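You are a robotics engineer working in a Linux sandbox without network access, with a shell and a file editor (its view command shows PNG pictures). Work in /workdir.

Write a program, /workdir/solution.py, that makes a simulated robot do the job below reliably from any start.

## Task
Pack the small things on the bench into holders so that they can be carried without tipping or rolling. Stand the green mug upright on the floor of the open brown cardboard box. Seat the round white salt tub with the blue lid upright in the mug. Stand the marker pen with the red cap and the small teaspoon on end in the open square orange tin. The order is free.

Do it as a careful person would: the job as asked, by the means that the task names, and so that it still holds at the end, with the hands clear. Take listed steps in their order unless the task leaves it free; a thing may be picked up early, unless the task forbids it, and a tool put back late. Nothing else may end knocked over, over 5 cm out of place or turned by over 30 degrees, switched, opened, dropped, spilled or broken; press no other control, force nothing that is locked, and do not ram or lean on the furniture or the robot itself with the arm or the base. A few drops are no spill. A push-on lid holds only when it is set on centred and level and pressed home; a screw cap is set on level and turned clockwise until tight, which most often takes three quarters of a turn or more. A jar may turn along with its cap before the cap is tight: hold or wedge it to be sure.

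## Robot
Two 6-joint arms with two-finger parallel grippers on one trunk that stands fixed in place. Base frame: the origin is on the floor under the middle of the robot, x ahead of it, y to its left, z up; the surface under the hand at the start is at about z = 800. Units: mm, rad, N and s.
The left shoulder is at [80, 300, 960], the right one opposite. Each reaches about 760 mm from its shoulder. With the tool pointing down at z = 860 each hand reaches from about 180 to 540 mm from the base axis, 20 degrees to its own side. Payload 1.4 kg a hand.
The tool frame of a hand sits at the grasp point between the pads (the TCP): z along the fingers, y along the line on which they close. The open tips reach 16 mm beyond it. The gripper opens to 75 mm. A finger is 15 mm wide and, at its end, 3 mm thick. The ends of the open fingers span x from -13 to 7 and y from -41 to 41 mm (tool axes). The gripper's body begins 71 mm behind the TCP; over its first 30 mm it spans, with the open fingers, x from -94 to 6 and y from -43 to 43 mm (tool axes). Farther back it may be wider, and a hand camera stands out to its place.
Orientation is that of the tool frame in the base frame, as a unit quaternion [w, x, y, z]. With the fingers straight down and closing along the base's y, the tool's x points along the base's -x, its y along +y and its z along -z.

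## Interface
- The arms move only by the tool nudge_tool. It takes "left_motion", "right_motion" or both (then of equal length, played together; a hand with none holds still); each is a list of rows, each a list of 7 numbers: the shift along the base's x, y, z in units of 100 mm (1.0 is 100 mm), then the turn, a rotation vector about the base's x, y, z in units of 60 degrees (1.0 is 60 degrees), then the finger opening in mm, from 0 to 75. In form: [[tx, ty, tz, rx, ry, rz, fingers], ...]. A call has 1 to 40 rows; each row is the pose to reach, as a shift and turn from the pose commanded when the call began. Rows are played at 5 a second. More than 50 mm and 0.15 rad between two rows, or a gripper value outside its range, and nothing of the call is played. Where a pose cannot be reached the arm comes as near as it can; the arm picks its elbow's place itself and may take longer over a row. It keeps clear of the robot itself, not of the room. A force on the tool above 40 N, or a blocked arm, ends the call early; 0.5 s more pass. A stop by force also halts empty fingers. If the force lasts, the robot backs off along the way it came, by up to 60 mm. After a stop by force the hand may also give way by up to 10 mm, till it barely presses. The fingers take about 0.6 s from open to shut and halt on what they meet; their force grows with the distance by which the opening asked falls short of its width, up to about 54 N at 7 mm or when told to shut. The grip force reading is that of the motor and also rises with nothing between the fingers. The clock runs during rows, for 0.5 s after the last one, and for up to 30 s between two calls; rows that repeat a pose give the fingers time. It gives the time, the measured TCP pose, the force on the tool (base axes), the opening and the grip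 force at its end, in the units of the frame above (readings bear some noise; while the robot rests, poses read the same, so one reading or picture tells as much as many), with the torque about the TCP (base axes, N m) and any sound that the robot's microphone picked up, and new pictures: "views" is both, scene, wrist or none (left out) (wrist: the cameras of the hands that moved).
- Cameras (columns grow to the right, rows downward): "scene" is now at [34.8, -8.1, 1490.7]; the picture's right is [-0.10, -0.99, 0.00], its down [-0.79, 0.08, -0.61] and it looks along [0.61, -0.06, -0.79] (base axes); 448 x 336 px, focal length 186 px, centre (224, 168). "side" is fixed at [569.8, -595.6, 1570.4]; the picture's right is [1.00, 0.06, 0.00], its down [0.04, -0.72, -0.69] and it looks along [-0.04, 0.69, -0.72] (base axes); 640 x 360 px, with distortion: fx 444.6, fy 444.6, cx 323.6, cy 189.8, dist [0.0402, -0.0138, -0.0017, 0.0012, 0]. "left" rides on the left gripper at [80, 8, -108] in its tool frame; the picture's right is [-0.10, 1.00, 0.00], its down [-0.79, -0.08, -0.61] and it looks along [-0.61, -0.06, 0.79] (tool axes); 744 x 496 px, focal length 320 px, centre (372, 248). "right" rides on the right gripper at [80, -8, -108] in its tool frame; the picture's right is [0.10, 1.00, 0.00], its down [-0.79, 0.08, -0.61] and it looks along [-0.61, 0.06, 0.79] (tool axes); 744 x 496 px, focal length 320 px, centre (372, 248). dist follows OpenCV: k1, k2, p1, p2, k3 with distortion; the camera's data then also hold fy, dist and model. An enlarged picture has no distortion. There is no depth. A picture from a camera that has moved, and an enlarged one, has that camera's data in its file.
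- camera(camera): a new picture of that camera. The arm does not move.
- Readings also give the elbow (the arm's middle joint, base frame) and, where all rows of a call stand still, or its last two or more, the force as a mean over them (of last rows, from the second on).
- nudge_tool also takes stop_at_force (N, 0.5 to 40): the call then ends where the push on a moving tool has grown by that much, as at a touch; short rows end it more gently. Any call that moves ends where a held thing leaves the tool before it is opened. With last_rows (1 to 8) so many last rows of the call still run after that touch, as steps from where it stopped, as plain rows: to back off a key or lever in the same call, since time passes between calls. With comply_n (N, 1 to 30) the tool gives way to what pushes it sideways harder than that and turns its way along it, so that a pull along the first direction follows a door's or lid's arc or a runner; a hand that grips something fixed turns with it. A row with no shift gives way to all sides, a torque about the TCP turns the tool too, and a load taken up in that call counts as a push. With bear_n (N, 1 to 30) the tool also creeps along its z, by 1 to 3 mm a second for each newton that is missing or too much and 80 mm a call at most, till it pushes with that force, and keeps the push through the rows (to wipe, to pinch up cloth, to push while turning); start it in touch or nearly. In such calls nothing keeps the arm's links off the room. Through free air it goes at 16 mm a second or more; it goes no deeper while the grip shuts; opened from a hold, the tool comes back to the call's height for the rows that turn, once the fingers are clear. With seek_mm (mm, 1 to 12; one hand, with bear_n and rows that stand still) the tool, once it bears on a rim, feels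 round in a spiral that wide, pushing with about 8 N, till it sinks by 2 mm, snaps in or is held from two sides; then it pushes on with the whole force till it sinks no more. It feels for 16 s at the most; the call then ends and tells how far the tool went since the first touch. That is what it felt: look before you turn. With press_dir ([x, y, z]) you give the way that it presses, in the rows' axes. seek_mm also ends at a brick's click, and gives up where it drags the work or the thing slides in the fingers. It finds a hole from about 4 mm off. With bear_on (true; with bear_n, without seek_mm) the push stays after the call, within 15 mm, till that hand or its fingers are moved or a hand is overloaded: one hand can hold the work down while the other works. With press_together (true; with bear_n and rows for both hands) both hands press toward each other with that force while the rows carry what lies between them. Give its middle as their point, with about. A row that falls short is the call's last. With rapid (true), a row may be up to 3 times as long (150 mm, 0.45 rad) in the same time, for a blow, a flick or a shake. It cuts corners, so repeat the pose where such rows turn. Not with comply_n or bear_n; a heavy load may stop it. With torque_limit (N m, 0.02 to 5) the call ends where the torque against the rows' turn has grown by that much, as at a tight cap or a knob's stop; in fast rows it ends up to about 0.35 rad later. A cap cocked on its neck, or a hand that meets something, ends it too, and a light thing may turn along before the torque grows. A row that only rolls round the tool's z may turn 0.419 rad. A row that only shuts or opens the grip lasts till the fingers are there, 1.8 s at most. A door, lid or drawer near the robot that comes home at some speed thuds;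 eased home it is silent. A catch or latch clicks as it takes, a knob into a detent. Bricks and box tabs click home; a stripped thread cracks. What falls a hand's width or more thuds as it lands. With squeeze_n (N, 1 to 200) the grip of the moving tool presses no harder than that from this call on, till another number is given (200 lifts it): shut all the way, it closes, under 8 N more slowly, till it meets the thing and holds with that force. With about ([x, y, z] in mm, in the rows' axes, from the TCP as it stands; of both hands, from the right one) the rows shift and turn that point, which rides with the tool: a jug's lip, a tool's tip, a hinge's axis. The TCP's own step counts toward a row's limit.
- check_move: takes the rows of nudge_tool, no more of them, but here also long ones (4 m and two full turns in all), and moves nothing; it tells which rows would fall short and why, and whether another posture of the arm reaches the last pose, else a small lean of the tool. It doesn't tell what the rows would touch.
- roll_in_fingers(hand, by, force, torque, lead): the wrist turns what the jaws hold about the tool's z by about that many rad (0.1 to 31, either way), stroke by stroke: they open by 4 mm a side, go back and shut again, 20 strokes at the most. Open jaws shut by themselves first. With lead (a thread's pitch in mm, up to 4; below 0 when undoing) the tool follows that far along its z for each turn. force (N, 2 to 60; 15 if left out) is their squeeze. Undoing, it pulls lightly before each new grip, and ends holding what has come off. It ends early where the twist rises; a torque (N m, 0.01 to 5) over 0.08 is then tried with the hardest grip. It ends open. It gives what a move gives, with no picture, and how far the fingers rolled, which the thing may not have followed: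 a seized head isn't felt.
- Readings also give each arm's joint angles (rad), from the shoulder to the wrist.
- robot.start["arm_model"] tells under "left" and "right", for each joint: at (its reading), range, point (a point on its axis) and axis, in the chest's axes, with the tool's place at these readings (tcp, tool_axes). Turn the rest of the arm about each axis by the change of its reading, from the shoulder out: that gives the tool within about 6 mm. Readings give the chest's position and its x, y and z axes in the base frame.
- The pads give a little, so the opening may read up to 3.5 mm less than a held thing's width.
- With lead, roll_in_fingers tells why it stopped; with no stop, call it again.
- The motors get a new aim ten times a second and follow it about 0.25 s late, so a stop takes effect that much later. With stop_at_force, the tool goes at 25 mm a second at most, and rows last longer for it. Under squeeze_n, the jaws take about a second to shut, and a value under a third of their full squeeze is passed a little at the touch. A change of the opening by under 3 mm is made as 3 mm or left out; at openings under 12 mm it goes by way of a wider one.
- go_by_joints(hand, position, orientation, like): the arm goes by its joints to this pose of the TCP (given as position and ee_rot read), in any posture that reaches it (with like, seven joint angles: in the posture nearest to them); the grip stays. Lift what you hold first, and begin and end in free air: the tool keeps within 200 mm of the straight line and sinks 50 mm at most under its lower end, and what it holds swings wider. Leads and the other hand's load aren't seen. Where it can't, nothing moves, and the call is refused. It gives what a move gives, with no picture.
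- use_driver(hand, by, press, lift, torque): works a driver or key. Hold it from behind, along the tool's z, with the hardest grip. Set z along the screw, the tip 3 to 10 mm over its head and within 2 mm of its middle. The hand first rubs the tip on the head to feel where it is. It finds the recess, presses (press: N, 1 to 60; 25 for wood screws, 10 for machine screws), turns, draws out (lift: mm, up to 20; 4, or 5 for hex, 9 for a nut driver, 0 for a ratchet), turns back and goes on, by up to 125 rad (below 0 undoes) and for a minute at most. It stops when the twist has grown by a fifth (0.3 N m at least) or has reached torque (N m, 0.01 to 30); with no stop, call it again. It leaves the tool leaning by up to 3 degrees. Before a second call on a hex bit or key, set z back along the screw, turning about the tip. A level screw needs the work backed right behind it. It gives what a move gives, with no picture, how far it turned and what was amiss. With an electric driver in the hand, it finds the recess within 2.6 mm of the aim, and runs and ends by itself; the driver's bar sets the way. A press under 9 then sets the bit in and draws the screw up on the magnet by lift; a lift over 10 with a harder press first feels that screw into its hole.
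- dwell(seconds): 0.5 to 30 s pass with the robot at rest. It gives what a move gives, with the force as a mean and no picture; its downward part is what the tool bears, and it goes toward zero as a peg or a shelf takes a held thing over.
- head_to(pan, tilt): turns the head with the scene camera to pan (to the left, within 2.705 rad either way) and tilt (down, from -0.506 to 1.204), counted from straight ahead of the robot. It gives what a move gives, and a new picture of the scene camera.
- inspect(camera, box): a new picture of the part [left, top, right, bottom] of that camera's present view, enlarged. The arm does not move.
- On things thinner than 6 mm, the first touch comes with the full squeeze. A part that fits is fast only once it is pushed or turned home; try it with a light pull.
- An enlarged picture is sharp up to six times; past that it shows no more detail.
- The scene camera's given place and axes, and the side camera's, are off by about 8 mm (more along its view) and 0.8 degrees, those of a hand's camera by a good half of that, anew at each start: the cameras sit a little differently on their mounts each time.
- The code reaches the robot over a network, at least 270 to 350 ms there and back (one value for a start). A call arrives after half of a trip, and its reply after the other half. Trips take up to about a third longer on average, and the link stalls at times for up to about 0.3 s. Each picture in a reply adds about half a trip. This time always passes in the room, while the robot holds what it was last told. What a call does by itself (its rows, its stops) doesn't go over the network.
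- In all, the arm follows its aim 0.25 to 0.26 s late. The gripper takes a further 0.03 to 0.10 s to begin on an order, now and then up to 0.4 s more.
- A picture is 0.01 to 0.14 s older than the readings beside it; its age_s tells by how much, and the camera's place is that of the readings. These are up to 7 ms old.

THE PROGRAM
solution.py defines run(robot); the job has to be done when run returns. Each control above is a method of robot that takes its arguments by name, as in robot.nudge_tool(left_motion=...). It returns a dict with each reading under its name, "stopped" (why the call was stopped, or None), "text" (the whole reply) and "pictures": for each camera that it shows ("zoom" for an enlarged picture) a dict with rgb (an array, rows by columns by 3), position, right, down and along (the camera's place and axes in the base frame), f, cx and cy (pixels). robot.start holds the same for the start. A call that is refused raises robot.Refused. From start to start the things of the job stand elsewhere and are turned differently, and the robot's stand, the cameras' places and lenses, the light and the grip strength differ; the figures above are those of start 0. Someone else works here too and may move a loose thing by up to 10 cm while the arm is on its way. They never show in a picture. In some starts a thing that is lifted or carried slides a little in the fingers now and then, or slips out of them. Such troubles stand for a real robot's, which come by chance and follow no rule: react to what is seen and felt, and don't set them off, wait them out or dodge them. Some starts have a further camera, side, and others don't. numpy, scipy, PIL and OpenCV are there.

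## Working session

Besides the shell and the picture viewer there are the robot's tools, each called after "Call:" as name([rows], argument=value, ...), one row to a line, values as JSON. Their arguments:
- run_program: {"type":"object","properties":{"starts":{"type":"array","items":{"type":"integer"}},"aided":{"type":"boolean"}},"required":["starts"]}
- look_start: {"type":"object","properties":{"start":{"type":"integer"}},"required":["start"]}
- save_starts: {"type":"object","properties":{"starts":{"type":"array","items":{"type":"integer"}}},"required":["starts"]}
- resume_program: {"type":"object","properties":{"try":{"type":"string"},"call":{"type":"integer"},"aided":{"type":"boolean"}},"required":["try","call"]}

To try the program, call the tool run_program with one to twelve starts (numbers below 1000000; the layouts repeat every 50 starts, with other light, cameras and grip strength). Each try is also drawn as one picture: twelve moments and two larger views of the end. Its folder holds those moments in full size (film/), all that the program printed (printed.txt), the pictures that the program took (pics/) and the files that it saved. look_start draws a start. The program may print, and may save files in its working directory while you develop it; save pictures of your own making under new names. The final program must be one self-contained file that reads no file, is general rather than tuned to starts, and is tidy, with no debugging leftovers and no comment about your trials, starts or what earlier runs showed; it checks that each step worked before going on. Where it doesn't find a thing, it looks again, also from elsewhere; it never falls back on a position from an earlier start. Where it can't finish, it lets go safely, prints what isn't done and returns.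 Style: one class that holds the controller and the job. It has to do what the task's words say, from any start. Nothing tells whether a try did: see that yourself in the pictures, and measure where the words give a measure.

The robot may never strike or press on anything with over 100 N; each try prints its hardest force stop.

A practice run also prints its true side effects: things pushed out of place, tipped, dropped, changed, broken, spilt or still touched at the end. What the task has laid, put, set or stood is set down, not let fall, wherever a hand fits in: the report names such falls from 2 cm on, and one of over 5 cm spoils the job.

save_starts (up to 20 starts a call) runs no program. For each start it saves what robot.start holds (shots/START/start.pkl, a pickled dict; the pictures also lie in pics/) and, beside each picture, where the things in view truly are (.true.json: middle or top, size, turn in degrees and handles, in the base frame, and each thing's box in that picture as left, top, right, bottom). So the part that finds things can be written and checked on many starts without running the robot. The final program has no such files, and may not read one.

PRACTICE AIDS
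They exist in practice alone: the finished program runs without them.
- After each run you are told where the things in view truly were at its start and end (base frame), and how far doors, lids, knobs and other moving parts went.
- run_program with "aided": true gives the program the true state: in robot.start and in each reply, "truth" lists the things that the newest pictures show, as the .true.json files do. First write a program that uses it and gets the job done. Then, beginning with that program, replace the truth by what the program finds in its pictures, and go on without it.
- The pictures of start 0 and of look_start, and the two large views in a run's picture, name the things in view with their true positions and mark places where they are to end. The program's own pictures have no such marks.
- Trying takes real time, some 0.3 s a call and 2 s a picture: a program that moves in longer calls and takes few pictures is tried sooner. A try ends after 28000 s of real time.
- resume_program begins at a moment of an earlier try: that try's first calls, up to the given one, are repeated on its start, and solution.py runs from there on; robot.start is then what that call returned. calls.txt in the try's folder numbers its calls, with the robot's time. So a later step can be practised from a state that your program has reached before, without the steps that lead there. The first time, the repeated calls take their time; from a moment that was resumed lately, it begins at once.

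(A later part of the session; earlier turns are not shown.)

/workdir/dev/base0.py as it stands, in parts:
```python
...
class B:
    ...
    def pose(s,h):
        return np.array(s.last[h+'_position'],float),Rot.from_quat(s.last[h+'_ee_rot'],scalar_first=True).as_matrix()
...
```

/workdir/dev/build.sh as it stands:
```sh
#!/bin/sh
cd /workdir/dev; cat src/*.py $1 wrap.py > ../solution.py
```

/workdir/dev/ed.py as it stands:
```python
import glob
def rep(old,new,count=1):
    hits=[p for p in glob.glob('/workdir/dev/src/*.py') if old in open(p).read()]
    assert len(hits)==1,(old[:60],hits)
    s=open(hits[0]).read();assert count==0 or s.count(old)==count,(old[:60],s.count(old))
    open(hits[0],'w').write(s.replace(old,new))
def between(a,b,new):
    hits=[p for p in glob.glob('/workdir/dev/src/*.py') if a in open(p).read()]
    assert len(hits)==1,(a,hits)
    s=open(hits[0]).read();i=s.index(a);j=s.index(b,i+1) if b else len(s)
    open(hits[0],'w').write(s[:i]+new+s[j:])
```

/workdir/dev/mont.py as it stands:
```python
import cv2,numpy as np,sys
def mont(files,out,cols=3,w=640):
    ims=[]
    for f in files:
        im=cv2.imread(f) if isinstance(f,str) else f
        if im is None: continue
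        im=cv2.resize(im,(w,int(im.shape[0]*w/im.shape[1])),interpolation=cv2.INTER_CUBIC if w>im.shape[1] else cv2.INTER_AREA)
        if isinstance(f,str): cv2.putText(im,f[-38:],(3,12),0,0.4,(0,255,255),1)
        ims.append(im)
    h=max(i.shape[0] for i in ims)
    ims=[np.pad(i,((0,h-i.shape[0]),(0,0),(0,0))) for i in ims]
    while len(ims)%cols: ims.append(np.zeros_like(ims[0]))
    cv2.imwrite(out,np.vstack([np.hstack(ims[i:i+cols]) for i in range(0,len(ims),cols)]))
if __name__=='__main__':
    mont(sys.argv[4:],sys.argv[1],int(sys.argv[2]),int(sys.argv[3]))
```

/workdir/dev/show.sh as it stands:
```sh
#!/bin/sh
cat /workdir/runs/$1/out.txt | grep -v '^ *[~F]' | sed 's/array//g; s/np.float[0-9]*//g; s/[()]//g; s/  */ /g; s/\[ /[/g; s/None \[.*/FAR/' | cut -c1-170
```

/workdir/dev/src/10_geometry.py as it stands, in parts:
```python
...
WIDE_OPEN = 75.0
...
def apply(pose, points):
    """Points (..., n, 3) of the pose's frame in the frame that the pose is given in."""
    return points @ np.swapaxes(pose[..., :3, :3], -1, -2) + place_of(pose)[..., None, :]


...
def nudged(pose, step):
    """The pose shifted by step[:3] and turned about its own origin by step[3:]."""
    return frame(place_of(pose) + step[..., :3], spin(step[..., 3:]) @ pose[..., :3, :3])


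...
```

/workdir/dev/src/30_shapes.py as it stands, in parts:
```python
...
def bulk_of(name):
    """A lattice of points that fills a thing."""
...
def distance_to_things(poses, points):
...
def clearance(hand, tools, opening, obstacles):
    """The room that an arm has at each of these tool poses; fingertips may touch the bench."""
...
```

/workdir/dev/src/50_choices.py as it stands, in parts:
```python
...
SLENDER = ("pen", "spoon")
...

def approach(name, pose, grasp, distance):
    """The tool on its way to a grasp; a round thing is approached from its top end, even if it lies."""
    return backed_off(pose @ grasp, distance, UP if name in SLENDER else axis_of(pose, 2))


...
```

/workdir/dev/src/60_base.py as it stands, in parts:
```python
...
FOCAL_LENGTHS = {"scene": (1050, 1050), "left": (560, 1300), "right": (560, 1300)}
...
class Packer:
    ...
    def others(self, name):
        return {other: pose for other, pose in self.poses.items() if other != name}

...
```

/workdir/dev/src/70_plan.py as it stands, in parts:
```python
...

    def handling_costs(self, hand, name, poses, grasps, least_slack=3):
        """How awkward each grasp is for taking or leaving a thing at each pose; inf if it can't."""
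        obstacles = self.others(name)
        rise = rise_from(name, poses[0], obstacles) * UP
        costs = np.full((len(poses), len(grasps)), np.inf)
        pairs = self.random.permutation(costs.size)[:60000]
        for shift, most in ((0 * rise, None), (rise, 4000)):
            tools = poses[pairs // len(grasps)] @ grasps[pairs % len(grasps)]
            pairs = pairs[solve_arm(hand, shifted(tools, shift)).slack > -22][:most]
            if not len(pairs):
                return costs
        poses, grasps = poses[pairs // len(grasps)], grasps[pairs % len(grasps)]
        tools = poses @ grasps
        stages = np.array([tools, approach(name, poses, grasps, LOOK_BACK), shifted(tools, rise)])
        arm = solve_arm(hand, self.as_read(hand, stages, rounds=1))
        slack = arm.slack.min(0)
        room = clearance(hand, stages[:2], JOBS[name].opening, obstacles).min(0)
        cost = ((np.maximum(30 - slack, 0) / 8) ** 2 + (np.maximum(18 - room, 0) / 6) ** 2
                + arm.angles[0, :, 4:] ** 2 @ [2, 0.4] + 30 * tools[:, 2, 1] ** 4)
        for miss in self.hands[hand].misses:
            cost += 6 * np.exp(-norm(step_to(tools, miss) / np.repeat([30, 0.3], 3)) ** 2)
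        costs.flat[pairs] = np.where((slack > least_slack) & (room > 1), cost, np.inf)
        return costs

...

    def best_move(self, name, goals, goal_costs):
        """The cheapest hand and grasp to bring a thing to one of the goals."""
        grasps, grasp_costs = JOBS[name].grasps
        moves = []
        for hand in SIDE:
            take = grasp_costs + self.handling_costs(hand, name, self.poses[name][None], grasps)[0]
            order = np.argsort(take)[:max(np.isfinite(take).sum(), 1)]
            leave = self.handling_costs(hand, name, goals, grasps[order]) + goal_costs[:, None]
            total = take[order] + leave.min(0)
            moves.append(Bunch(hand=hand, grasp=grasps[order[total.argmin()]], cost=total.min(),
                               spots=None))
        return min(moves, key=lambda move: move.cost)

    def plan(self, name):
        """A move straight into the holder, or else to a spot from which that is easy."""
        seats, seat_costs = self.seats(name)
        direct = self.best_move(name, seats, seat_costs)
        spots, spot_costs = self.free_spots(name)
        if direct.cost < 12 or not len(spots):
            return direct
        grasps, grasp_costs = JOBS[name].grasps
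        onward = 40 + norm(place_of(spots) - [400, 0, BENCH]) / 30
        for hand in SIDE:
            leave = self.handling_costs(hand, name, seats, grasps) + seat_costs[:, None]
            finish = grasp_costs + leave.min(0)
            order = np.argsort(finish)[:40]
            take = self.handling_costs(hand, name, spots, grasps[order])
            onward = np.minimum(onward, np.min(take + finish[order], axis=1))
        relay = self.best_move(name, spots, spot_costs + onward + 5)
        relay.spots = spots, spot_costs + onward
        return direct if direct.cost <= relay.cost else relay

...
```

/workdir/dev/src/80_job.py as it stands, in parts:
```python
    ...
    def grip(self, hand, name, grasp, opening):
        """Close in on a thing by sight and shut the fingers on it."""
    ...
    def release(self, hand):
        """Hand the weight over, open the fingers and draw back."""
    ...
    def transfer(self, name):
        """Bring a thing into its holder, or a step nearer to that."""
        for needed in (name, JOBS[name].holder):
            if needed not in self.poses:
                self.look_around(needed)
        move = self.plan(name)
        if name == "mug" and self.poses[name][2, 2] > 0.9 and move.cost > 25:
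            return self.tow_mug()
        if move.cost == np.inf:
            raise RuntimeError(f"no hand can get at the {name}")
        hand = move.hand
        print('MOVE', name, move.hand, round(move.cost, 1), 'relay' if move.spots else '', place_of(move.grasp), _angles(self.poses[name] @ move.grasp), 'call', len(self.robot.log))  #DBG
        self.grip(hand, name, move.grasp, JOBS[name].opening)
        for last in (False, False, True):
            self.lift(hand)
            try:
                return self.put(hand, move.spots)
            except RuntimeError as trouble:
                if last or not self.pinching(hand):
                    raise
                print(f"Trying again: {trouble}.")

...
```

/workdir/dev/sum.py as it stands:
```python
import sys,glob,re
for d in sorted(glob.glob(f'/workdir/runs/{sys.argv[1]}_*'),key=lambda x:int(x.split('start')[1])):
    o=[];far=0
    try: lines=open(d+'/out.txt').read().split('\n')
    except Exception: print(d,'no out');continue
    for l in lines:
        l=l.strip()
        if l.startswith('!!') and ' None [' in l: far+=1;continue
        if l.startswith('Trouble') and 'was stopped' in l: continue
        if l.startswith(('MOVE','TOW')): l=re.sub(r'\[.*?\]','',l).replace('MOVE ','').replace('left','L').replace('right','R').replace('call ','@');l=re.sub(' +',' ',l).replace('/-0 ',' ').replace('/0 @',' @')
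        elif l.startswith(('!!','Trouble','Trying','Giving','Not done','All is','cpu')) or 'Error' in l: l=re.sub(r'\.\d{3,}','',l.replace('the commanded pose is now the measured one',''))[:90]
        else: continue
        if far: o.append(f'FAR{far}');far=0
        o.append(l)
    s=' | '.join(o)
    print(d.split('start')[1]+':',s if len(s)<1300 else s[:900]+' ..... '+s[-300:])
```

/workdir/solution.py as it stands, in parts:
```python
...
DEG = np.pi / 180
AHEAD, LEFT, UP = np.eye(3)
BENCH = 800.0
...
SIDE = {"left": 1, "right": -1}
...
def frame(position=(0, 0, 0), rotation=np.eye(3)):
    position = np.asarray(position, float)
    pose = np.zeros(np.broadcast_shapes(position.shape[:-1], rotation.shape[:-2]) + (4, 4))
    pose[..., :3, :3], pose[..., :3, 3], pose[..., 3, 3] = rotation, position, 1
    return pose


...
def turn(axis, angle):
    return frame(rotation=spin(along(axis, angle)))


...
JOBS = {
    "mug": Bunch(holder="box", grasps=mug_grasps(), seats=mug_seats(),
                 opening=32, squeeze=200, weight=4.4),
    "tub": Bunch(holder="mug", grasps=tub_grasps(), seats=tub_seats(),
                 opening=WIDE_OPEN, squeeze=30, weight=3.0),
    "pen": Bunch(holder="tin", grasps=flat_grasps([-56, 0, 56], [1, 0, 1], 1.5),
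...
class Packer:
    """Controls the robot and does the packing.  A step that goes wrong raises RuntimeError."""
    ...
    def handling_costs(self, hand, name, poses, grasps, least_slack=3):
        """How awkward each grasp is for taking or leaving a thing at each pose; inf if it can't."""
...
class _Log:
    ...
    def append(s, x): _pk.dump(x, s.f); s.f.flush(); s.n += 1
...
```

```bash
cd /workdir/dev; python3 sum.py 031
```

```text
100: mug R 13.3 relay 3/66 @68 | !! 88 stopped in row 1 (right hand): the held thing left the tool;  [] | mug R 14.2 relay 38/66 @111 | FAR1 | mug L 1.9 -27/50 @167 | tub L 6.4 1/70 @240 | pen L 2.9 111/-14 @295 | spoon R 10.6 12/42 @349 | All is packed. | cpu 64 MB 399
101: mug L 0.9 -46/50 @58 | tub L 5.9 -10/70 @124 | pen L 2.4 -137/-14 @180 | Trouble: the pen is not where it was. | pen L 2.1 40/-7 @218 | spoon R 7.5 117/-21 @292 | All is packed. | cpu 69 MB 383
102: TOW L -25/72 @56 | FAR1 | mug L 6.2 -28/66 @91 | tub L 6.6 4/70 @146 | pen R 10.1 42/35 @203 | Trouble: the pen is not where it was. | pen L 2.7 -136/-14 @233 | spoon R 6.3 12/0 @315 | All is packed. | cpu 56 MB 393
103: TOW L -17/69 @58 | mug L 3.9 -11/58 @96 | tub L 6.4 1/62 @152 | pen R 3.9 139/0 @203 | Trouble: the pen is not where it was. | pen L 8.7 relay -38/21 @241 | pen L 2.4 -60/0 @291 | spoon R 9.0 -36/7 @347 | All is packed. | cpu 63 MB 392
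104: mug R 12.0 relay 2/66 @56 | mug L 0.4 -43/40 @113 | tub L 5.8 -11/70 @176 | pen L 2.0 -115/-14 @234 | spoon R 6.8 -94/0 @291 | Trouble: the spoon is not where it was. | Trouble: no hand can get at the spoon. | Trouble: no hand can get at the spoon. | Trouble: no hand can get at the spoon. | Trouble: no hand can get at the spoon. | Trouble: no hand can get at the spoon. | Trouble: no hand can get at the spoon. | Trouble: no hand can get at the spoon. | Trouble: no hand can get at the spoon. | Trouble: no hand can get at the spoon. | Trouble: no hand can get at the spoon. | Trouble: no hand can get at the spoon. | Not done: the spoon is not in the tin. | cpu 72 MB 390
106: mug L 1.1 -40/50 @57 | tub L 6.0 -8/70 @126 | pen R 2.1 115/-7 @185 | spoon R 7.7 -77/-21 @239 | All is packed. | cpu 47 MB 388
112: mug L 0.1 -31/40 @58 | tub L 7.1 -23/54 @116 | pen R 2.0 115/-14 @170 | spoon R 12.2 relay -1/14 @233 | spoon R 4.9 0/-7 @284 | All is packed. | cpu 55 MB 396
113: mug R 12.2 relay 30/58 @57 | mug L 0.8 -50/50 @105 | Trouble: the mug is not where it was. | mug L 0.8 -61/50 @135 | tub L 5.8 -29/70 @191 | pen R 5.5 47/7 @249 | spoon R 10.7 43/0 @304 | All is packed. | cpu 60 MB 389
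120: TOW R -5/72 @58 | mug R 12.5 relay 42/50 @99 | mug L 6.6 -40/66 @152 | tub L 5.7 -5/70 @219 | pen L 7.9 relay 9/21 @274 | Trouble: the pen is not where it was. | pen L 8.5 relay 9/21 @312 | pen R 2.6 135/-14 @362 | spoon R 14.5 relay 22/0 @419 | spoon R 7.8 -75/-21 @466 | All is packed. | cpu 79 MB 386
```

```bash
cd /workdir/dev && for d in /workdir/runs/0{19,22,23,24,29,30,31}_*; do ./show.sh $(basename $d) 2>/dev/null | grep -v -e locate -e lower -e 'take look' -e 'put cost' | grep -A3 'MOVE spoon [a-z]* [0-9.]* \(relay \)\?\[-[123][0-9]\.' | grep -B1 -A2 grip | cut -c1-100 | sed "s/^/$(basename $d) /"; done | head -40
cat > feas.py <<'E'
import sys;sys.path.insert(0,'/workdir')
from solution import *
j=Packer.__new__(Packer);j.random=np.random.default_rng(0);j.hands={h:Bunch(model=None,misses=[]) for h in SIDE}
n=sys.argv[1];g,c=JOBS[n].grasps;j.poses={}
yaws=np.arange(0,360,10)*DEG
print('    ',*[f'{y:5d}' for y in range(-500,1,100)])
for x in (220,250,280,320,400,480,520,560,600,640,680,720,760):
    row=[];row2=[]
    for y in range(-500,1,100):
        P=frame([x,y,BENCH])@turn(UP,yaws)
        C=np.minimum(*[j.handling_costs(h,n,P,g) for h in SIDE]);ok=np.isfinite(C).any(1)
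        mid=np.isfinite(C[:,abs(g[:,0,3])<35]).any(1)
        row.append(ok.mean());row2.append((ok|np.any([np.roll(mid,k) for k in(-5,-3,3,5)],0)).mean())
    print(x,' ',*[f'{v:5.2f}' for v in row],'  |',*[f'{v:5.2f}' for v in row2])
E
python3 feas.py spoon
```

```text
019_start31 MOVE spoon right 11.1 relay [-15. 0. 16.6] 1/42/0 call 288
019_start31  grip 6.0 56.5 [-2.0, 1.0, 1.6] [0.2 0.3 -0.1]
019_start31  in hand [-0.6 0. 0.4 0. -0.8 -0. ] 1.0 0.97 [0.34] 6.0
019_start31  in hand [0.3 -0.3 -1.1 -0.9 0.2 0.5] 0.92 0.82 [0.28, 0.7, 0.34] 6.0
023_start12 MOVE spoon right 11.6 relay [-20.5 0. 16.7] -1/7/0 call 264
023_start12  grip 6.2 49.8 [-1.2, 0.1, 2.2] [-0.4 1.3 -0.5]
023_start12  in hand [-0.6 -1.1 0. 0.3 -0.1 -0.6] 0.97 1.0 [0.28] 6.2
023_start12  in hand [0.8 -0.2 0.9 -0.5 -0. 1.1] 0.86 0.72 [0.27, 0.79, 0.28] 6.2
023_start16 MOVE spoon right 14.3 relay [-18.5 0. 17.2] 39/14/0 call 272
023_start16  grip 6.7 47.9 [-4.0, 0.3, 0.6] [-1.8 -0. -0.9]
023_start16  in hand [0.5 -0.6 -0.2 0. 0. -0.7] 0.99 0.91 [0.5] 6.7
023_start16  in hand [0.2 0.1 -1.1 -0.3 0. -0.1] 0.95 0.84 [0.09, 0.55, 0.5] 6.7
024_start26 MOVE spoon right 15.8 relay [-21.5 0. 17.2] 63/14/0 call 288
024_start26  grip 6.2 41.6 [-0.9, -2.0, 1.4] [-1. 0.8 -0.6]
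024_start26  in hand [-0. -1.1 0.1 0.2 -0. -0.7] 1.0 1.0 [0.26] 6.2
024_start26  in hand [1.9 0.1 -0.7 -0.7 -1. -0.4] 0.85 0.73 [0.48, 0.72, 0.27] 6.2
029_start28 MOVE spoon left 11.1 relay [-21.5 0. 17.2] -33/14/0 call 244
029_start28  grip 6.1 50.4 [-2.0, 2.6, 1.3] [0.8 -0.5 -1.1]
029_start28  in hand [0.1 -0.3 -0.1 0.1 0.2 -0.2] 0.95 0.99 [0.26] 6.1
029_start28  in hand [-0. -0.1 -1. 0.3 4.7 -0.2] 0.87 0.75 [0.29, 0.86, 0.26] 6.1
029_start34 MOVE spoon left 14.0 relay [-22.4 0. 17.4] -80/21/0 call 257
029_start34  grip 6.1 34.8 [0.7, -1.1, 3.6] [-0.7 0.8 -1.5]
029_start34  in hand [0.1 0. 0. 0.1 -0.1 0.2] 1.0 1.0 [0.28] 6.1
029_start34 !! 282 stopped in row 6 left hand: the held thing left the tool; the commanded pose is now the measu
029_start34 --
029_start34 MOVE spoon right 13.6 relay [-18.5 0. 16.5] -70/-7/0 call 325
029_start34  grip 6.1 49.0 [-0.4, -0.5, 1.6] [-0.5 -0.8 -1.1]
029_start34  in hand [-1.6 0.2 -0.5 -0.1 -0.4 0.3] 1.0 1.0 [0.25] 6.1
029_start34  in hand [0.4 0.1 -0.2 1. 0.2 1.2] 0.92 0.88 [0.25, 0.73, 0.25] 6.1
031_start112 MOVE spoon right 12.2 relay [-21.5 0. 17.2] -1/14/0 call 233
031_start112  grip 6.2 49.9 [-2.9, -0.2, 0.7] [0.9 -0.2 -0.1]
031_start112  in hand [-0.2 0.4 -0.4 -0.1 0.5 0.4] 1.0 1.0 [0.24] 6.2
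031_start112  in hand [0.9 -0.8 -1.3 -0.1 -0.4 0.6] 0.79 0.66 [0.27, 0.84, 0.25] 6.2
      -500  -400  -300  -200  -100     0
220    0.83  0.83  0.83  0.83  0.83  0.83   |  1.00  1.00  1.00  1.00  1.00  1.00
250    1.00  1.00  1.00  1.00  1.00  1.00   |  1.00  1.00  1.00  1.00  1.00  1.00
280    1.00  1.00  1.00  1.00  1.00  1.00   |  1.00  1.00  1.00  1.00  1.00  1.00
320    1.00  1.00  1.00  1.00  1.00  1.00   |  1.00  1.00  1.00  1.00  1.00  1.00
400    1.00  1.00  1.00  1.00  1.00  1.00   |  1.00  1.00  1.00  1.00  1.00  1.00
480    1.00  1.00  1.00  1.00  1.00  1.00   |  1.00  1.00  1.00  1.00  1.00  1.00
520    1.00  1.00  1.00  1.00  1.00  1.00   |  1.00  1.00  1.00  1.00  1.00  1.00
560    0.83  0.97  1.00  0.97  1.00  1.00   |  1.00  1.00  1.00  1.00  1.00  1.00
600    0.72  0.83  0.83  0.83  0.86  0.94   |  1.00  1.00  1.00  1.00  1.00  1.00
640    0.61  0.72  0.72  0.72  0.67  0.72   |  1.00  1.00  1.00  1.00  1.00  0.94
680    0.47  0.56  0.61  0.56  0.47  0.58   |  0.67  0.94  1.00  0.94  0.67  0.58
720    0.28  0.39  0.39  0.39  0.28  0.00   |  0.28  0.58  0.61  0.58  0.28  0.00
760    0.00  0.08  0.17  0.08  0.00  0.00   |  0.00  0.08  0.17  0.08  0.00  0.00
```

```bash
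cd /workdir/dev && cat > moved.py <<'E'
import sys,glob,re,numpy as np
for r in sys.argv[1:]:
  for d in sorted(glob.glob(f'/workdir/runs/{r}_*')):
    try: L=open(d+'/out.txt').read().split('\n')
    except Exception: continue
    P={};n=None
    for l in L:
        l=re.sub(r'np.float\d*','',l)
        if l.startswith('MOVE') and len(l)>12: n=l.replace(' lay','').split()[1]
        if l.startswith('TOW'): n='mug'
        if l.startswith('  grip'): P.pop(n,None)
        if l.startswith('  locate'):
            k=l.split()[1];v=[float(x) for x in re.findall(r'-?\d+\.?\d*',l)]
            if len(v)<5 or v[4]<0.68 or v[2]>801: continue
            if k in P and np.hypot(v[0]-P[k][0],v[1]-P[k][1])>25: print(d[14:],k,'during',n,np.round(P[k][:2]),P[k][3],'->',np.round(v[:2]),v[3],round(np.hypot(v[0]-P[k][0],v[1]-P[k][1])))
            P[k]=v
E
python3 moved.py 019 022 023 024 026 027 028 029 030 031
```

```text
019_start3 mug during None [752.   4.] -153.0 -> [781.  12.] -152.0 30
019_start3 spoon during spoon [ 459. -229.] -36.0 -> [ 420. -302.] -25.0 82
019_start31 tin during None [ 523. -140.] 80.0 -> [ 494. -195.] 78.0 62
019_start7 spoon during spoon [380. -74.] -98.0 -> [ 379. -156.] -98.0 83
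022_start20 mug during mug [670. -87.] 87.0 -> [ 754. -111.] 77.0 87
023_start11 pen during pen [423.  64.] -104.0 -> [412.  -5.] -104.0 70
023_start12 mug during mug [597.  90.] 63.0 -> [524.  93.] 65.0 73
023_start13 mug during mug [339. 244.] 52.0 -> [381. 201.] 56.0 60
023_start16 spoon during spoon [ 454. -317.] -139.0 -> [ 506. -350.] -141.0 62
023_start8 pen during pen [347.   6.] 5.0 -> [415.  34.] 7.0 73
023_start9 mug during mug [473. -10.] 72.0 -> [433.  44.] 74.0 67
024_start21 mug during mug [598. -25.] -104.0 -> [670. -22.] -113.0 72
024_start27 mug during None [637. -68.] 170.0 -> [663. -73.] 171.0 27
024_start27 pen during pen [378. 116.] -87.0 -> [309. 116.] -105.0 69
028_start76 tin during None [436.   5.] 1.0 -> [380.  32.] 91.0 62
030_start120 pen during pen [415. 110.] 9.0 -> [416.  35.] -6.0 76
030_start131 box during None [764. 229.] 12.0 -> [732. 216.] 11.0 35
030_start131 mug during None [822. -40.] -160.0 -> [782. -44.] 163.0 41
030_start131 pen during pen [374. 350.] 165.0 -> [374. 260.] -112.0 90
031_start101 pen during pen [406.  55.] -137.0 -> [330.  12.] -140.0 87
031_start102 pen during pen [540.  68.] 42.0 -> [564. 143.] 44.0 78
031_start103 pen during pen [396.  34.] -41.0 -> [476.  29.] -38.0 80
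031_start104 spoon during spoon [ 512. -237.] -94.0 -> [ 608. -200.] -89.0 103
031_start113 mug during mug [339.  39.] 55.0 -> [341. -57.] 54.0 96
031_start120 pen during pen [415. 110.] 9.0 -> [455.  30.] 9.0 90
```

```bash
cd /workdir/dev && python3 - <<'E'
from ed import *
rep('''def approach(name''','''def skewed(grasps, skew):
    """Grasps at a slant to a slender thing, which the closing fingers then turn square to them."""
    return nudged(grasps, np.append(0 * UP, skew * UP))


def approach(name''')
rep('def handling_costs(self, hand, name, poses, grasps, least_slack=3):','def handling_costs(self, hand, name, poses, grasps, opening=None, least_slack=3):')
rep('room = clearance(hand, stages[:2], JOBS[name].opening, obstacles).min(0)','room = clearance(hand, stages[:2], opening or JOBS[name].opening, obstacles).min(0)')
between('    def best_move(','    def plan(self','''    def taking_costs(self, hand, name):
        """How awkward each grasp is for taking a thing, and how far that must be turned first."""
        pose, (grasps, grasp_costs) = self.poses[name], JOBS[name].grasps
        skews, costs = [0.0], [self.handling_costs(hand, name, pose[None], grasps)]
        for skew in np.array([-50, -25, 25, 50]) * DEG if name in SLENDER else ():
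            room = distance_to_things(self.others(name), apply(pose @ turn(UP, skew), bulk_of(name)))
            possible = (abs(grasps[:, 0, 3]) < 35) & (room.min() > 15)
            skews.append(skew)
            costs.append(np.where(possible, 10 + 4 * abs(skew), np.inf)
                         + self.handling_costs(hand, name, pose[None], skewed(grasps, skew), WIDE_OPEN))
        costs = grasp_costs + np.concatenate(costs)
        return costs.min(0), np.take(skews, costs.argmin(0))

    def best_move(self, name, goals, goal_costs):
        """The cheapest hand and grasp to bring a thing to one of the goals."""
        grasps, moves = JOBS[name].grasps[0], []
        for hand in SIDE:
            take, skews = self.taking_costs(hand, name)
            order = np.argsort(take)[:max(np.isfinite(take).sum(), 1)]
            leave = self.handling_costs(hand, name, goals, grasps[order]) + goal_costs[:, None]
            total = take[order] + leave.min(0)
            best = order[total.argmin()]
            moves.append(Bunch(hand=hand, grasp=grasps[best], skew=skews[best], cost=total.min(),
                               spots=None))
        return min(moves, key=lambda move: move.cost)

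''')
rep('''        self.grip(hand, name, move.grasp, JOBS[name].opening)
''','''        if move.skew:
            print('MOVE turn', move.skew / DEG)  #DBG
            self.grip(hand, name, skewed(move.grasp, move.skew), WIDE_OPEN)
            return self.release(hand)
        self.grip(hand, name, move.grasp, JOBS[name].opening)
''')
E
cat > resume.py <<'E'


_init = Packer.__init__
def _init2(self, robot):
    robot.start = dict(robot.dwell(seconds=0.5), pictures={c: robot.camera(camera=c)['pictures'][c] for c in FOCAL_LENGTHS})
    _init(self, robot)
Packer.__init__ = _init2
E
cp resume.py resume_spoon.py; echo "del JOBS['pen']" >> resume_spoon.py; ./build.sh resume_spoon.py; sed -n '296,312p' /workdir/runs/031_start104/calls.txt | cut -c1-80;  sed -n '380,392p' /workdir/runs/030_start103/calls.txt | cut -c1-80
```

```text
296 400.5 s nudge_tool
297 401.5 s nudge_tool
298 402.7 s nudge_tool
299 403.7 s nudge_tool
300 404.0 s camera
301 407.3 s nudge_tool
302 412.6 s nudge_tool
303 413.9 s nudge_tool
304 414.2 s inspect
305 414.7 s inspect
306 415.2 s inspect
307 415.7 s inspect
308 416.2 s inspect
309 416.7 s inspect
310 418.6 s inspect
311 419.2 s inspect
312 419.8 s inspect
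380 541.4 s dwell
381 543.4 s nudge_tool
382 546.6 s nudge_tool
383 547.1 s inspect
384 547.8 s inspect
385 548.6 s inspect
386 549.3 s inspect
387 550.0 s inspect
388 550.7 s inspect
389 551.3 s inspect
390 552.0 s inspect
391 552.6 s inspect
392 553.2 s inspect
```

Call:
resume_program(try="031_start104", call=303)

```text
start 104: the program ran to its end; ended at 488 s after 50 calls; force stops 0; side effects: none; picture: runs/032_start104/film.png
truly, at the start (base frame, mm): mug middle [727.0, -73.0, 847.0], turned 27.0 degrees; bag box top [629.0, 219.0, 804.0], turned 5.0 degrees; salt tub middle [445.0, 186.0, 861.0], turned -144.0 degrees; marker pen middle [337.0, 76.0, 809.0], turned -115.0 degrees; black tea tin middle [443.0, 17.0, 856.0], turned 42.0 degrees; teaspoon middle [510.0, -238.0, 807.0], turned -95.0 degrees; box for folded bags middle [629.0, 219.0, 845.0], turned 5.0 degrees; rubber stamp middle [630.0, -540.0, 839.0], turned -90.0 degrees; left packing bench drawer middle [623.0, 138.0, 672.0], slid to 0.0 (shut 0.0, open 620.0); flour scoop middle [760.0, -395.0, 821.0], turned 0.0 degrees; lid middle [780.0, -230.0, 809.0], turned -90.0 degrees; right packing bench drawer middle [623.0, -578.0, 672.0], slid to 0.0 (shut 0.0, open 620.0); ink pad middle [640.0, -670.0, 808.0], turned -90.0 degrees
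truly, at the end (base frame, mm): mug middle [625.0, 249.0, 851.0], turned 49.0 degrees; bag box top [629.0, 219.0, 804.0], turned 5.0 degrees; salt tub middle [617.0, 235.0, 872.0], turned -140.0 degrees; marker pen middle [447.0, 15.0, 872.0], turned -109.0 degrees; black tea tin middle [443.0, 17.0, 856.0], turned 42.0 degrees; teaspoon middle [605.0, -200.0, 807.0], turned -92.0 degrees; box for folded bags middle [629.0, 219.0, 845.0], turned 5.0 degrees; rubber stamp middle [630.0, -540.0, 839.0], turned -90.0 degrees
truly, parts that move: left packing bench drawer slides from 0 (shut) to 620 (open) mm: 0 at the start, 0 to 0 on the way, 0 at the end; right packing bench drawer slides from 0 (shut) to 620 (open) mm: 0 at the start, 0 to 0 on the way, 0 at the end; price checker switch turns from -7 (shut) to 7 (open) degrees: -7 at the start, -7 to -7 on the way, -7 at the end
CRASH [name].holder in self.poses:
                                  ~~~~^^^^^^
KeyError: 'pen'
```

Call:
resume_program(try="030_start103", call=382)

```text
start 103: the program ran to its end; ended at 627 s after 51 calls; force stops 0; side effects: none; picture: runs/033_start103/film.png
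truly, at the start (base frame, mm): mug middle [763.0, -5.0, 847.0], turned -154.0 degrees; bag box top [590.0, 336.0, 804.0], turned 74.0 degrees; salt tub middle [412.0, 265.0, 861.0], turned 122.0 degrees; marker pen middle [396.0, 27.0, 809.0], turned -42.0 degrees; black tea tin middle [540.0, -98.0, 856.0], turned 117.0 degrees; teaspoon middle [457.0, -234.0, 807.0], turned -37.0 degrees; box for folded bags middle [590.0, 336.0, 845.0], turned 74.0 degrees; rubber stamp middle [680.0, -490.0, 839.0], turned -90.0 degrees; right packing bench drawer middle [673.0, -528.0, 672.0], slid to 0.0 (shut 0.0, open 620.0); flour scoop middle [810.0, -345.0, 821.0], turned 0.0 degrees; ink pad middle [690.0, -620.0, 808.0], turned -90.0 degrees; left packing bench drawer middle [673.0, 188.0, 672.0], slid to 0.0 (shut 0.0, open 620.0)
truly, at the end (base frame, mm): mug middle [605.0, 344.0, 851.0], turned -73.0 degrees; bag box top [591.0, 336.0, 804.0], turned 74.0 degrees; salt tub middle [603.0, 363.0, 872.0], turned 130.0 degrees; marker pen middle [554.0, -101.0, 870.0], turned 160.0 degrees; black tea tin middle [540.0, -98.0, 856.0], turned 116.0 degrees; teaspoon middle [514.0, -199.0, 808.0], turned -12.0 degrees; box for folded bags middle [591.0, 336.0, 845.0], turned 74.0 degrees
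truly, parts that move: right packing bench drawer slides from 0 (shut) to 620 (open) mm: 0 at the start, 0 to 0 on the way, 0 at the end; left packing bench drawer slides from 0 (shut) to 620 (open) mm: 0 at the start, 0 to 0 on the way, 0 at the end
CRASH [name].holder in self.poses:
                                  ~~~~^^^^^^
KeyError: 'pen'
```

```bash
cd /workdir/dev; ls /workdir/runs | tail -3; python3 sum.py 032; python3 sum.py 033
```

```text
031_start120
032_start104
033_start103
104: FAR2 | KeyError: 'pen' | cpu 20 MB 304
103: FAR2 | KeyError: 'pen' | cpu 18 MB 308
```

```bash
cd /workdir/dev && cp resume.py resume_spoon.py; cat >> resume_spoon.py <<'E'
_done = Packer.done
Packer.done = lambda self, name: name == 'pen' or _done(self, name)
E
./build.sh resume_spoon.py
```

```text
(no output)
```

Call:
resume_program(try="030_start103", call=382)

```text
start 103: the program ran to its end; ended at 750 s after 142 calls; force stops 0; side effects: none; picture: runs/034_start103/film.png
truly, at the start (base frame, mm): mug middle [763.0, -5.0, 847.0], turned -154.0 degrees; bag box top [590.0, 336.0, 804.0], turned 74.0 degrees; salt tub middle [412.0, 265.0, 861.0], turned 122.0 degrees; marker pen middle [396.0, 27.0, 809.0], turned -42.0 degrees; black tea tin middle [540.0, -98.0, 856.0], turned 117.0 degrees; teaspoon middle [457.0, -234.0, 807.0], turned -37.0 degrees; box for folded bags middle [590.0, 336.0, 845.0], turned 74.0 degrees; rubber stamp middle [680.0, -490.0, 839.0], turned -90.0 degrees; right packing bench drawer middle [673.0, -528.0, 672.0], slid to 0.0 (shut 0.0, open 620.0); flour scoop middle [810.0, -345.0, 821.0], turned 0.0 degrees; ink pad middle [690.0, -620.0, 808.0], turned -90.0 degrees; left packing bench drawer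 middle [673.0, 188.0, 672.0], slid to 0.0 (shut 0.0, open 620.0)
truly, at the end (base frame, mm): mug middle [605.0, 344.0, 851.0], turned -73.0 degrees; bag box top [591.0, 336.0, 804.0], turned 74.0 degrees; salt tub middle [603.0, 363.0, 872.0], turned 130.0 degrees; marker pen middle [558.0, -104.0, 871.0], turned 167.0 degrees; black tea tin middle [538.0, -98.0, 856.0], turned 119.0 degrees; teaspoon middle [528.0, -107.0, 866.0], turned 89.0 degrees; box for folded bags middle [591.0, 336.0, 845.0], turned 74.0 degrees
truly, parts that move: right packing bench drawer slides from 0 (shut) to 620 (open) mm: 0 at the start, 0 to 0 on the way, 0 at the end; left packing bench drawer slides from 0 (shut) to 620 (open) mm: 0 at the start, 0 to 0 on the way, 0 at the end
```

Call:
resume_program(try="031_start104", call=303)

```text
start 104: the program ran to its end; ended at 1393 s after 530 calls; force stops 0; side effects: none; picture: runs/035_start104/film.png
truly, at the start (base frame, mm): mug middle [727.0, -73.0, 847.0], turned 27.0 degrees; bag box top [629.0, 219.0, 804.0], turned 5.0 degrees; salt tub middle [445.0, 186.0, 861.0], turned -144.0 degrees; marker pen middle [337.0, 76.0, 809.0], turned -115.0 degrees; black tea tin middle [443.0, 17.0, 856.0], turned 42.0 degrees; teaspoon middle [510.0, -238.0, 807.0], turned -95.0 degrees; box for folded bags middle [629.0, 219.0, 845.0], turned 5.0 degrees; rubber stamp middle [630.0, -540.0, 839.0], turned -90.0 degrees; left packing bench drawer middle [623.0, 138.0, 672.0], slid to 0.0 (shut 0.0, open 620.0); flour scoop middle [760.0, -395.0, 821.0], turned 0.0 degrees; lid middle [780.0, -230.0, 809.0], turned -90.0 degrees; right packing bench drawer middle [623.0, -578.0, 672.0],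 slid to 0.0 (shut 0.0, open 620.0); ink pad middle [640.0, -670.0, 808.0], turned -90.0 degrees
truly, at the end (base frame, mm): mug middle [625.0, 249.0, 851.0], turned 49.0 degrees; bag box top [629.0, 219.0, 804.0], turned 5.0 degrees; salt tub middle [617.0, 235.0, 872.0], turned -140.0 degrees; marker pen middle [460.0, 13.0, 871.0], turned 3.0 degrees; black tea tin middle [443.0, 17.0, 856.0], turned 42.0 degrees; teaspoon middle [438.0, 21.0, 867.0], turned 30.0 degrees; box for folded bags middle [629.0, 219.0, 845.0], turned 5.0 degrees; rubber stamp middle [630.0, -540.0, 839.0], turned -90.0 degrees
truly, parts that move: left packing bench drawer slides from 0 (shut) to 620 (open) mm: 0 at the start, 0 to 0 on the way, 0 at the end; right packing bench drawer slides from 0 (shut) to 620 (open) mm: 0 at the start, 0 to 0 on the way, 0 at the end
```

```bash
cd /workdir/dev; python3 sum.py 034; python3 sum.py 035
```

```text
103: FAR2 | spoon R 10.9 -11/35 @71 | All is packed. | cpu 54 MB 411
104: FAR2 | spoon R 26.6 relay 91/42 @70 | turn -25.0 | Trouble: the spoon is not where it was. | spoon R 29.6 relay -89/42 @87 | turn 50.0 | Trouble: the spoon is not where it was. | spoon R 27.8 relay 91/42 @97 | turn -50.0 | Trouble: the spoon is not where it was. | spoon R 33.1 relay 91/28 @126 | turn -50.0 | Trouble: the fingers missed the spoon. | spoon R 14.5 relay 61/35 @178 | spoon L 7.7 -135/-28 @238 | !! 285 stopped in row 2 (left hand): the held thing left the tool;  [] | Trouble: the spoon is nowhere to be seen. | Trouble: the spoon is nowhere to be seen. | Trouble: the spoon is nowhere to be seen. | Trouble: the spoon is nowhere to be seen. | Trouble: the spoon is nowhere to be seen. | Trouble: the spoon is nowhere to be seen. | Not done: the spoon is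 not in the tin. | cpu 395 MB 407
```

```bash
cd /workdir/dev && ./show.sh 035_start104 | grep -v -e 'locate [bmpt]' | awk '/MOVE spoon/{f=1} f' | head -42 | cut -c1-120; R=/workdir/runs/035_start104; ls $R | grep take | head -9; python3 mont.py /tmp/m.jpg 3 600 $(ls $R/*take* | head -9)
```

```text
MOVE spoon right 26.6 relay [-15. 0. 16.6] 91/42/0 call 70
MOVE turn -25.0
 take look [0.2 2.2 -0.4 0. 0. -2. ] 0.55 0.44 0.9
 take look [1.4 2.7 -0.3 0. 0. -0.2] 0.36 0.39 1.0
Trouble: the spoon is not where it was.
 locate spoon [[609.2, -200.9, 800. ], -89, 0.7, 2.95]
MOVE spoon right 29.6 relay [-25. 0. 16.6] -89/42/0 call 87
MOVE turn 50.0
 take look [0. 0. 0. 0. 0. 0.] 0.0 0.0 0.0
Trouble: the spoon is not where it was.
 locate spoon [[609.2, -201.1, 800. ], -89, 0.7, 2.95]
MOVE spoon right 27.8 relay [-15. 0. 16.6] 91/42/0 call 97
MOVE turn -50.0
 take look [0.5 0.8 -0.1 0. 0. 0. ] 0.75 0.71 1.0
 take look [1.1 0.7 0.1 0. 0. 0.2] 0.69 0.58 1.0
 take look [2.3 1.9 0.1 0. 0. 0.2] 0.61 0.44 1.0
 take look [1. -0.8 0.4 0. 0. 0.6] 0.32 0.23 0.86
Trouble: the spoon is not where it was.
 locate spoon [[609.3, -201.4, 800. ], -89, 0.69, 2.95]
MOVE spoon right 33.1 relay [-16.7 0. 17.4] 91/28/0 call 126
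MOVE turn -50.0
 take look [0.2 1.1 -0.3 0. 0. -0.6] 0.83 0.78 1.0
 take look [0.5 0.5 -0.4 0. 0. 0.1] 0.8 0.7 1.0
 take look [1.8 0.5 0.2 0. 0. 0.4] 0.76 0.67 0.99
 take look [-0.7 0. -0.2 0. 0. 0.2] 0.54 0.54 0.94
 grip 1.9 37.9 [-0.5, 0.0, 1.2] [-1.5 -0.7 -0.4]
Trouble: the fingers missed the spoon.
 locate spoon [[602. , -199.7, 800. ], -117, 0.63, 3.0]
 locate spoon [[602.3, -199.1, 800. ], -117, 0.62, 3.0]
 locate spoon [[598.3, -205.7, 800. ], -119, 0.79, 3.0, [283.2, -604.4, 800. ], 94, 0.51, 2.0]
MOVE spoon right 14.5 relay [56.2 0. 17.1] 61/35/0 call 178
 take look [-0.1 -0. -0.4 0. 0. 0.7] 0.49 0.49 1.0
 take look [-0. 0.4 -0.3 0. 0. -0.4] 0.43 0.47 1.0
 take look [-0.1 1.5 -0.2 0. 0. 0.2] 0.43 0.43 1.0
 take look [2.1 1.8 0.3 0. 0. 1. ] 0.43 0.41 1.0
 grip 27.0 35.1 [-2.1, -0.9, 2.0] [-2. -0.2 0.4]
 in hand [-0.8 -0.2 -0.5 1.3 7.6 1.5] 0.36 0.92 [0.78] 27.0
 put cost 8.053160757276235
 in hand [1. 0.8 -0.2 -0.5 -7.3 -1.8] 0.86 0.79 [0.11, 0.75, 0.8] 27.0
 lower [-0.2 -1. -21.1 -2.5 2.6 -0.7] 11.0 12.2 [-5.2, -6.3, 0.5]
 lower [-0.6 1.1 -9.8 -0.6 1.2 -0.3] 10.6 11.7 [-5.9, -7.8, 0.9]
 lower [0.1 1.1 -6.1 -0.4 0.3 0.3] 5.0 3.8 [-3.1, -4.6, -0.5]
v0072_take_right.jpg
v0079_take_right.jpg
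v0089_take_right.jpg
v0099_take_right.jpg
v0106_take_right.jpg
v0111_take_right.jpg
v0118_take_right.jpg
v0128_take_right.jpg
v0134_take_right.jpg
```

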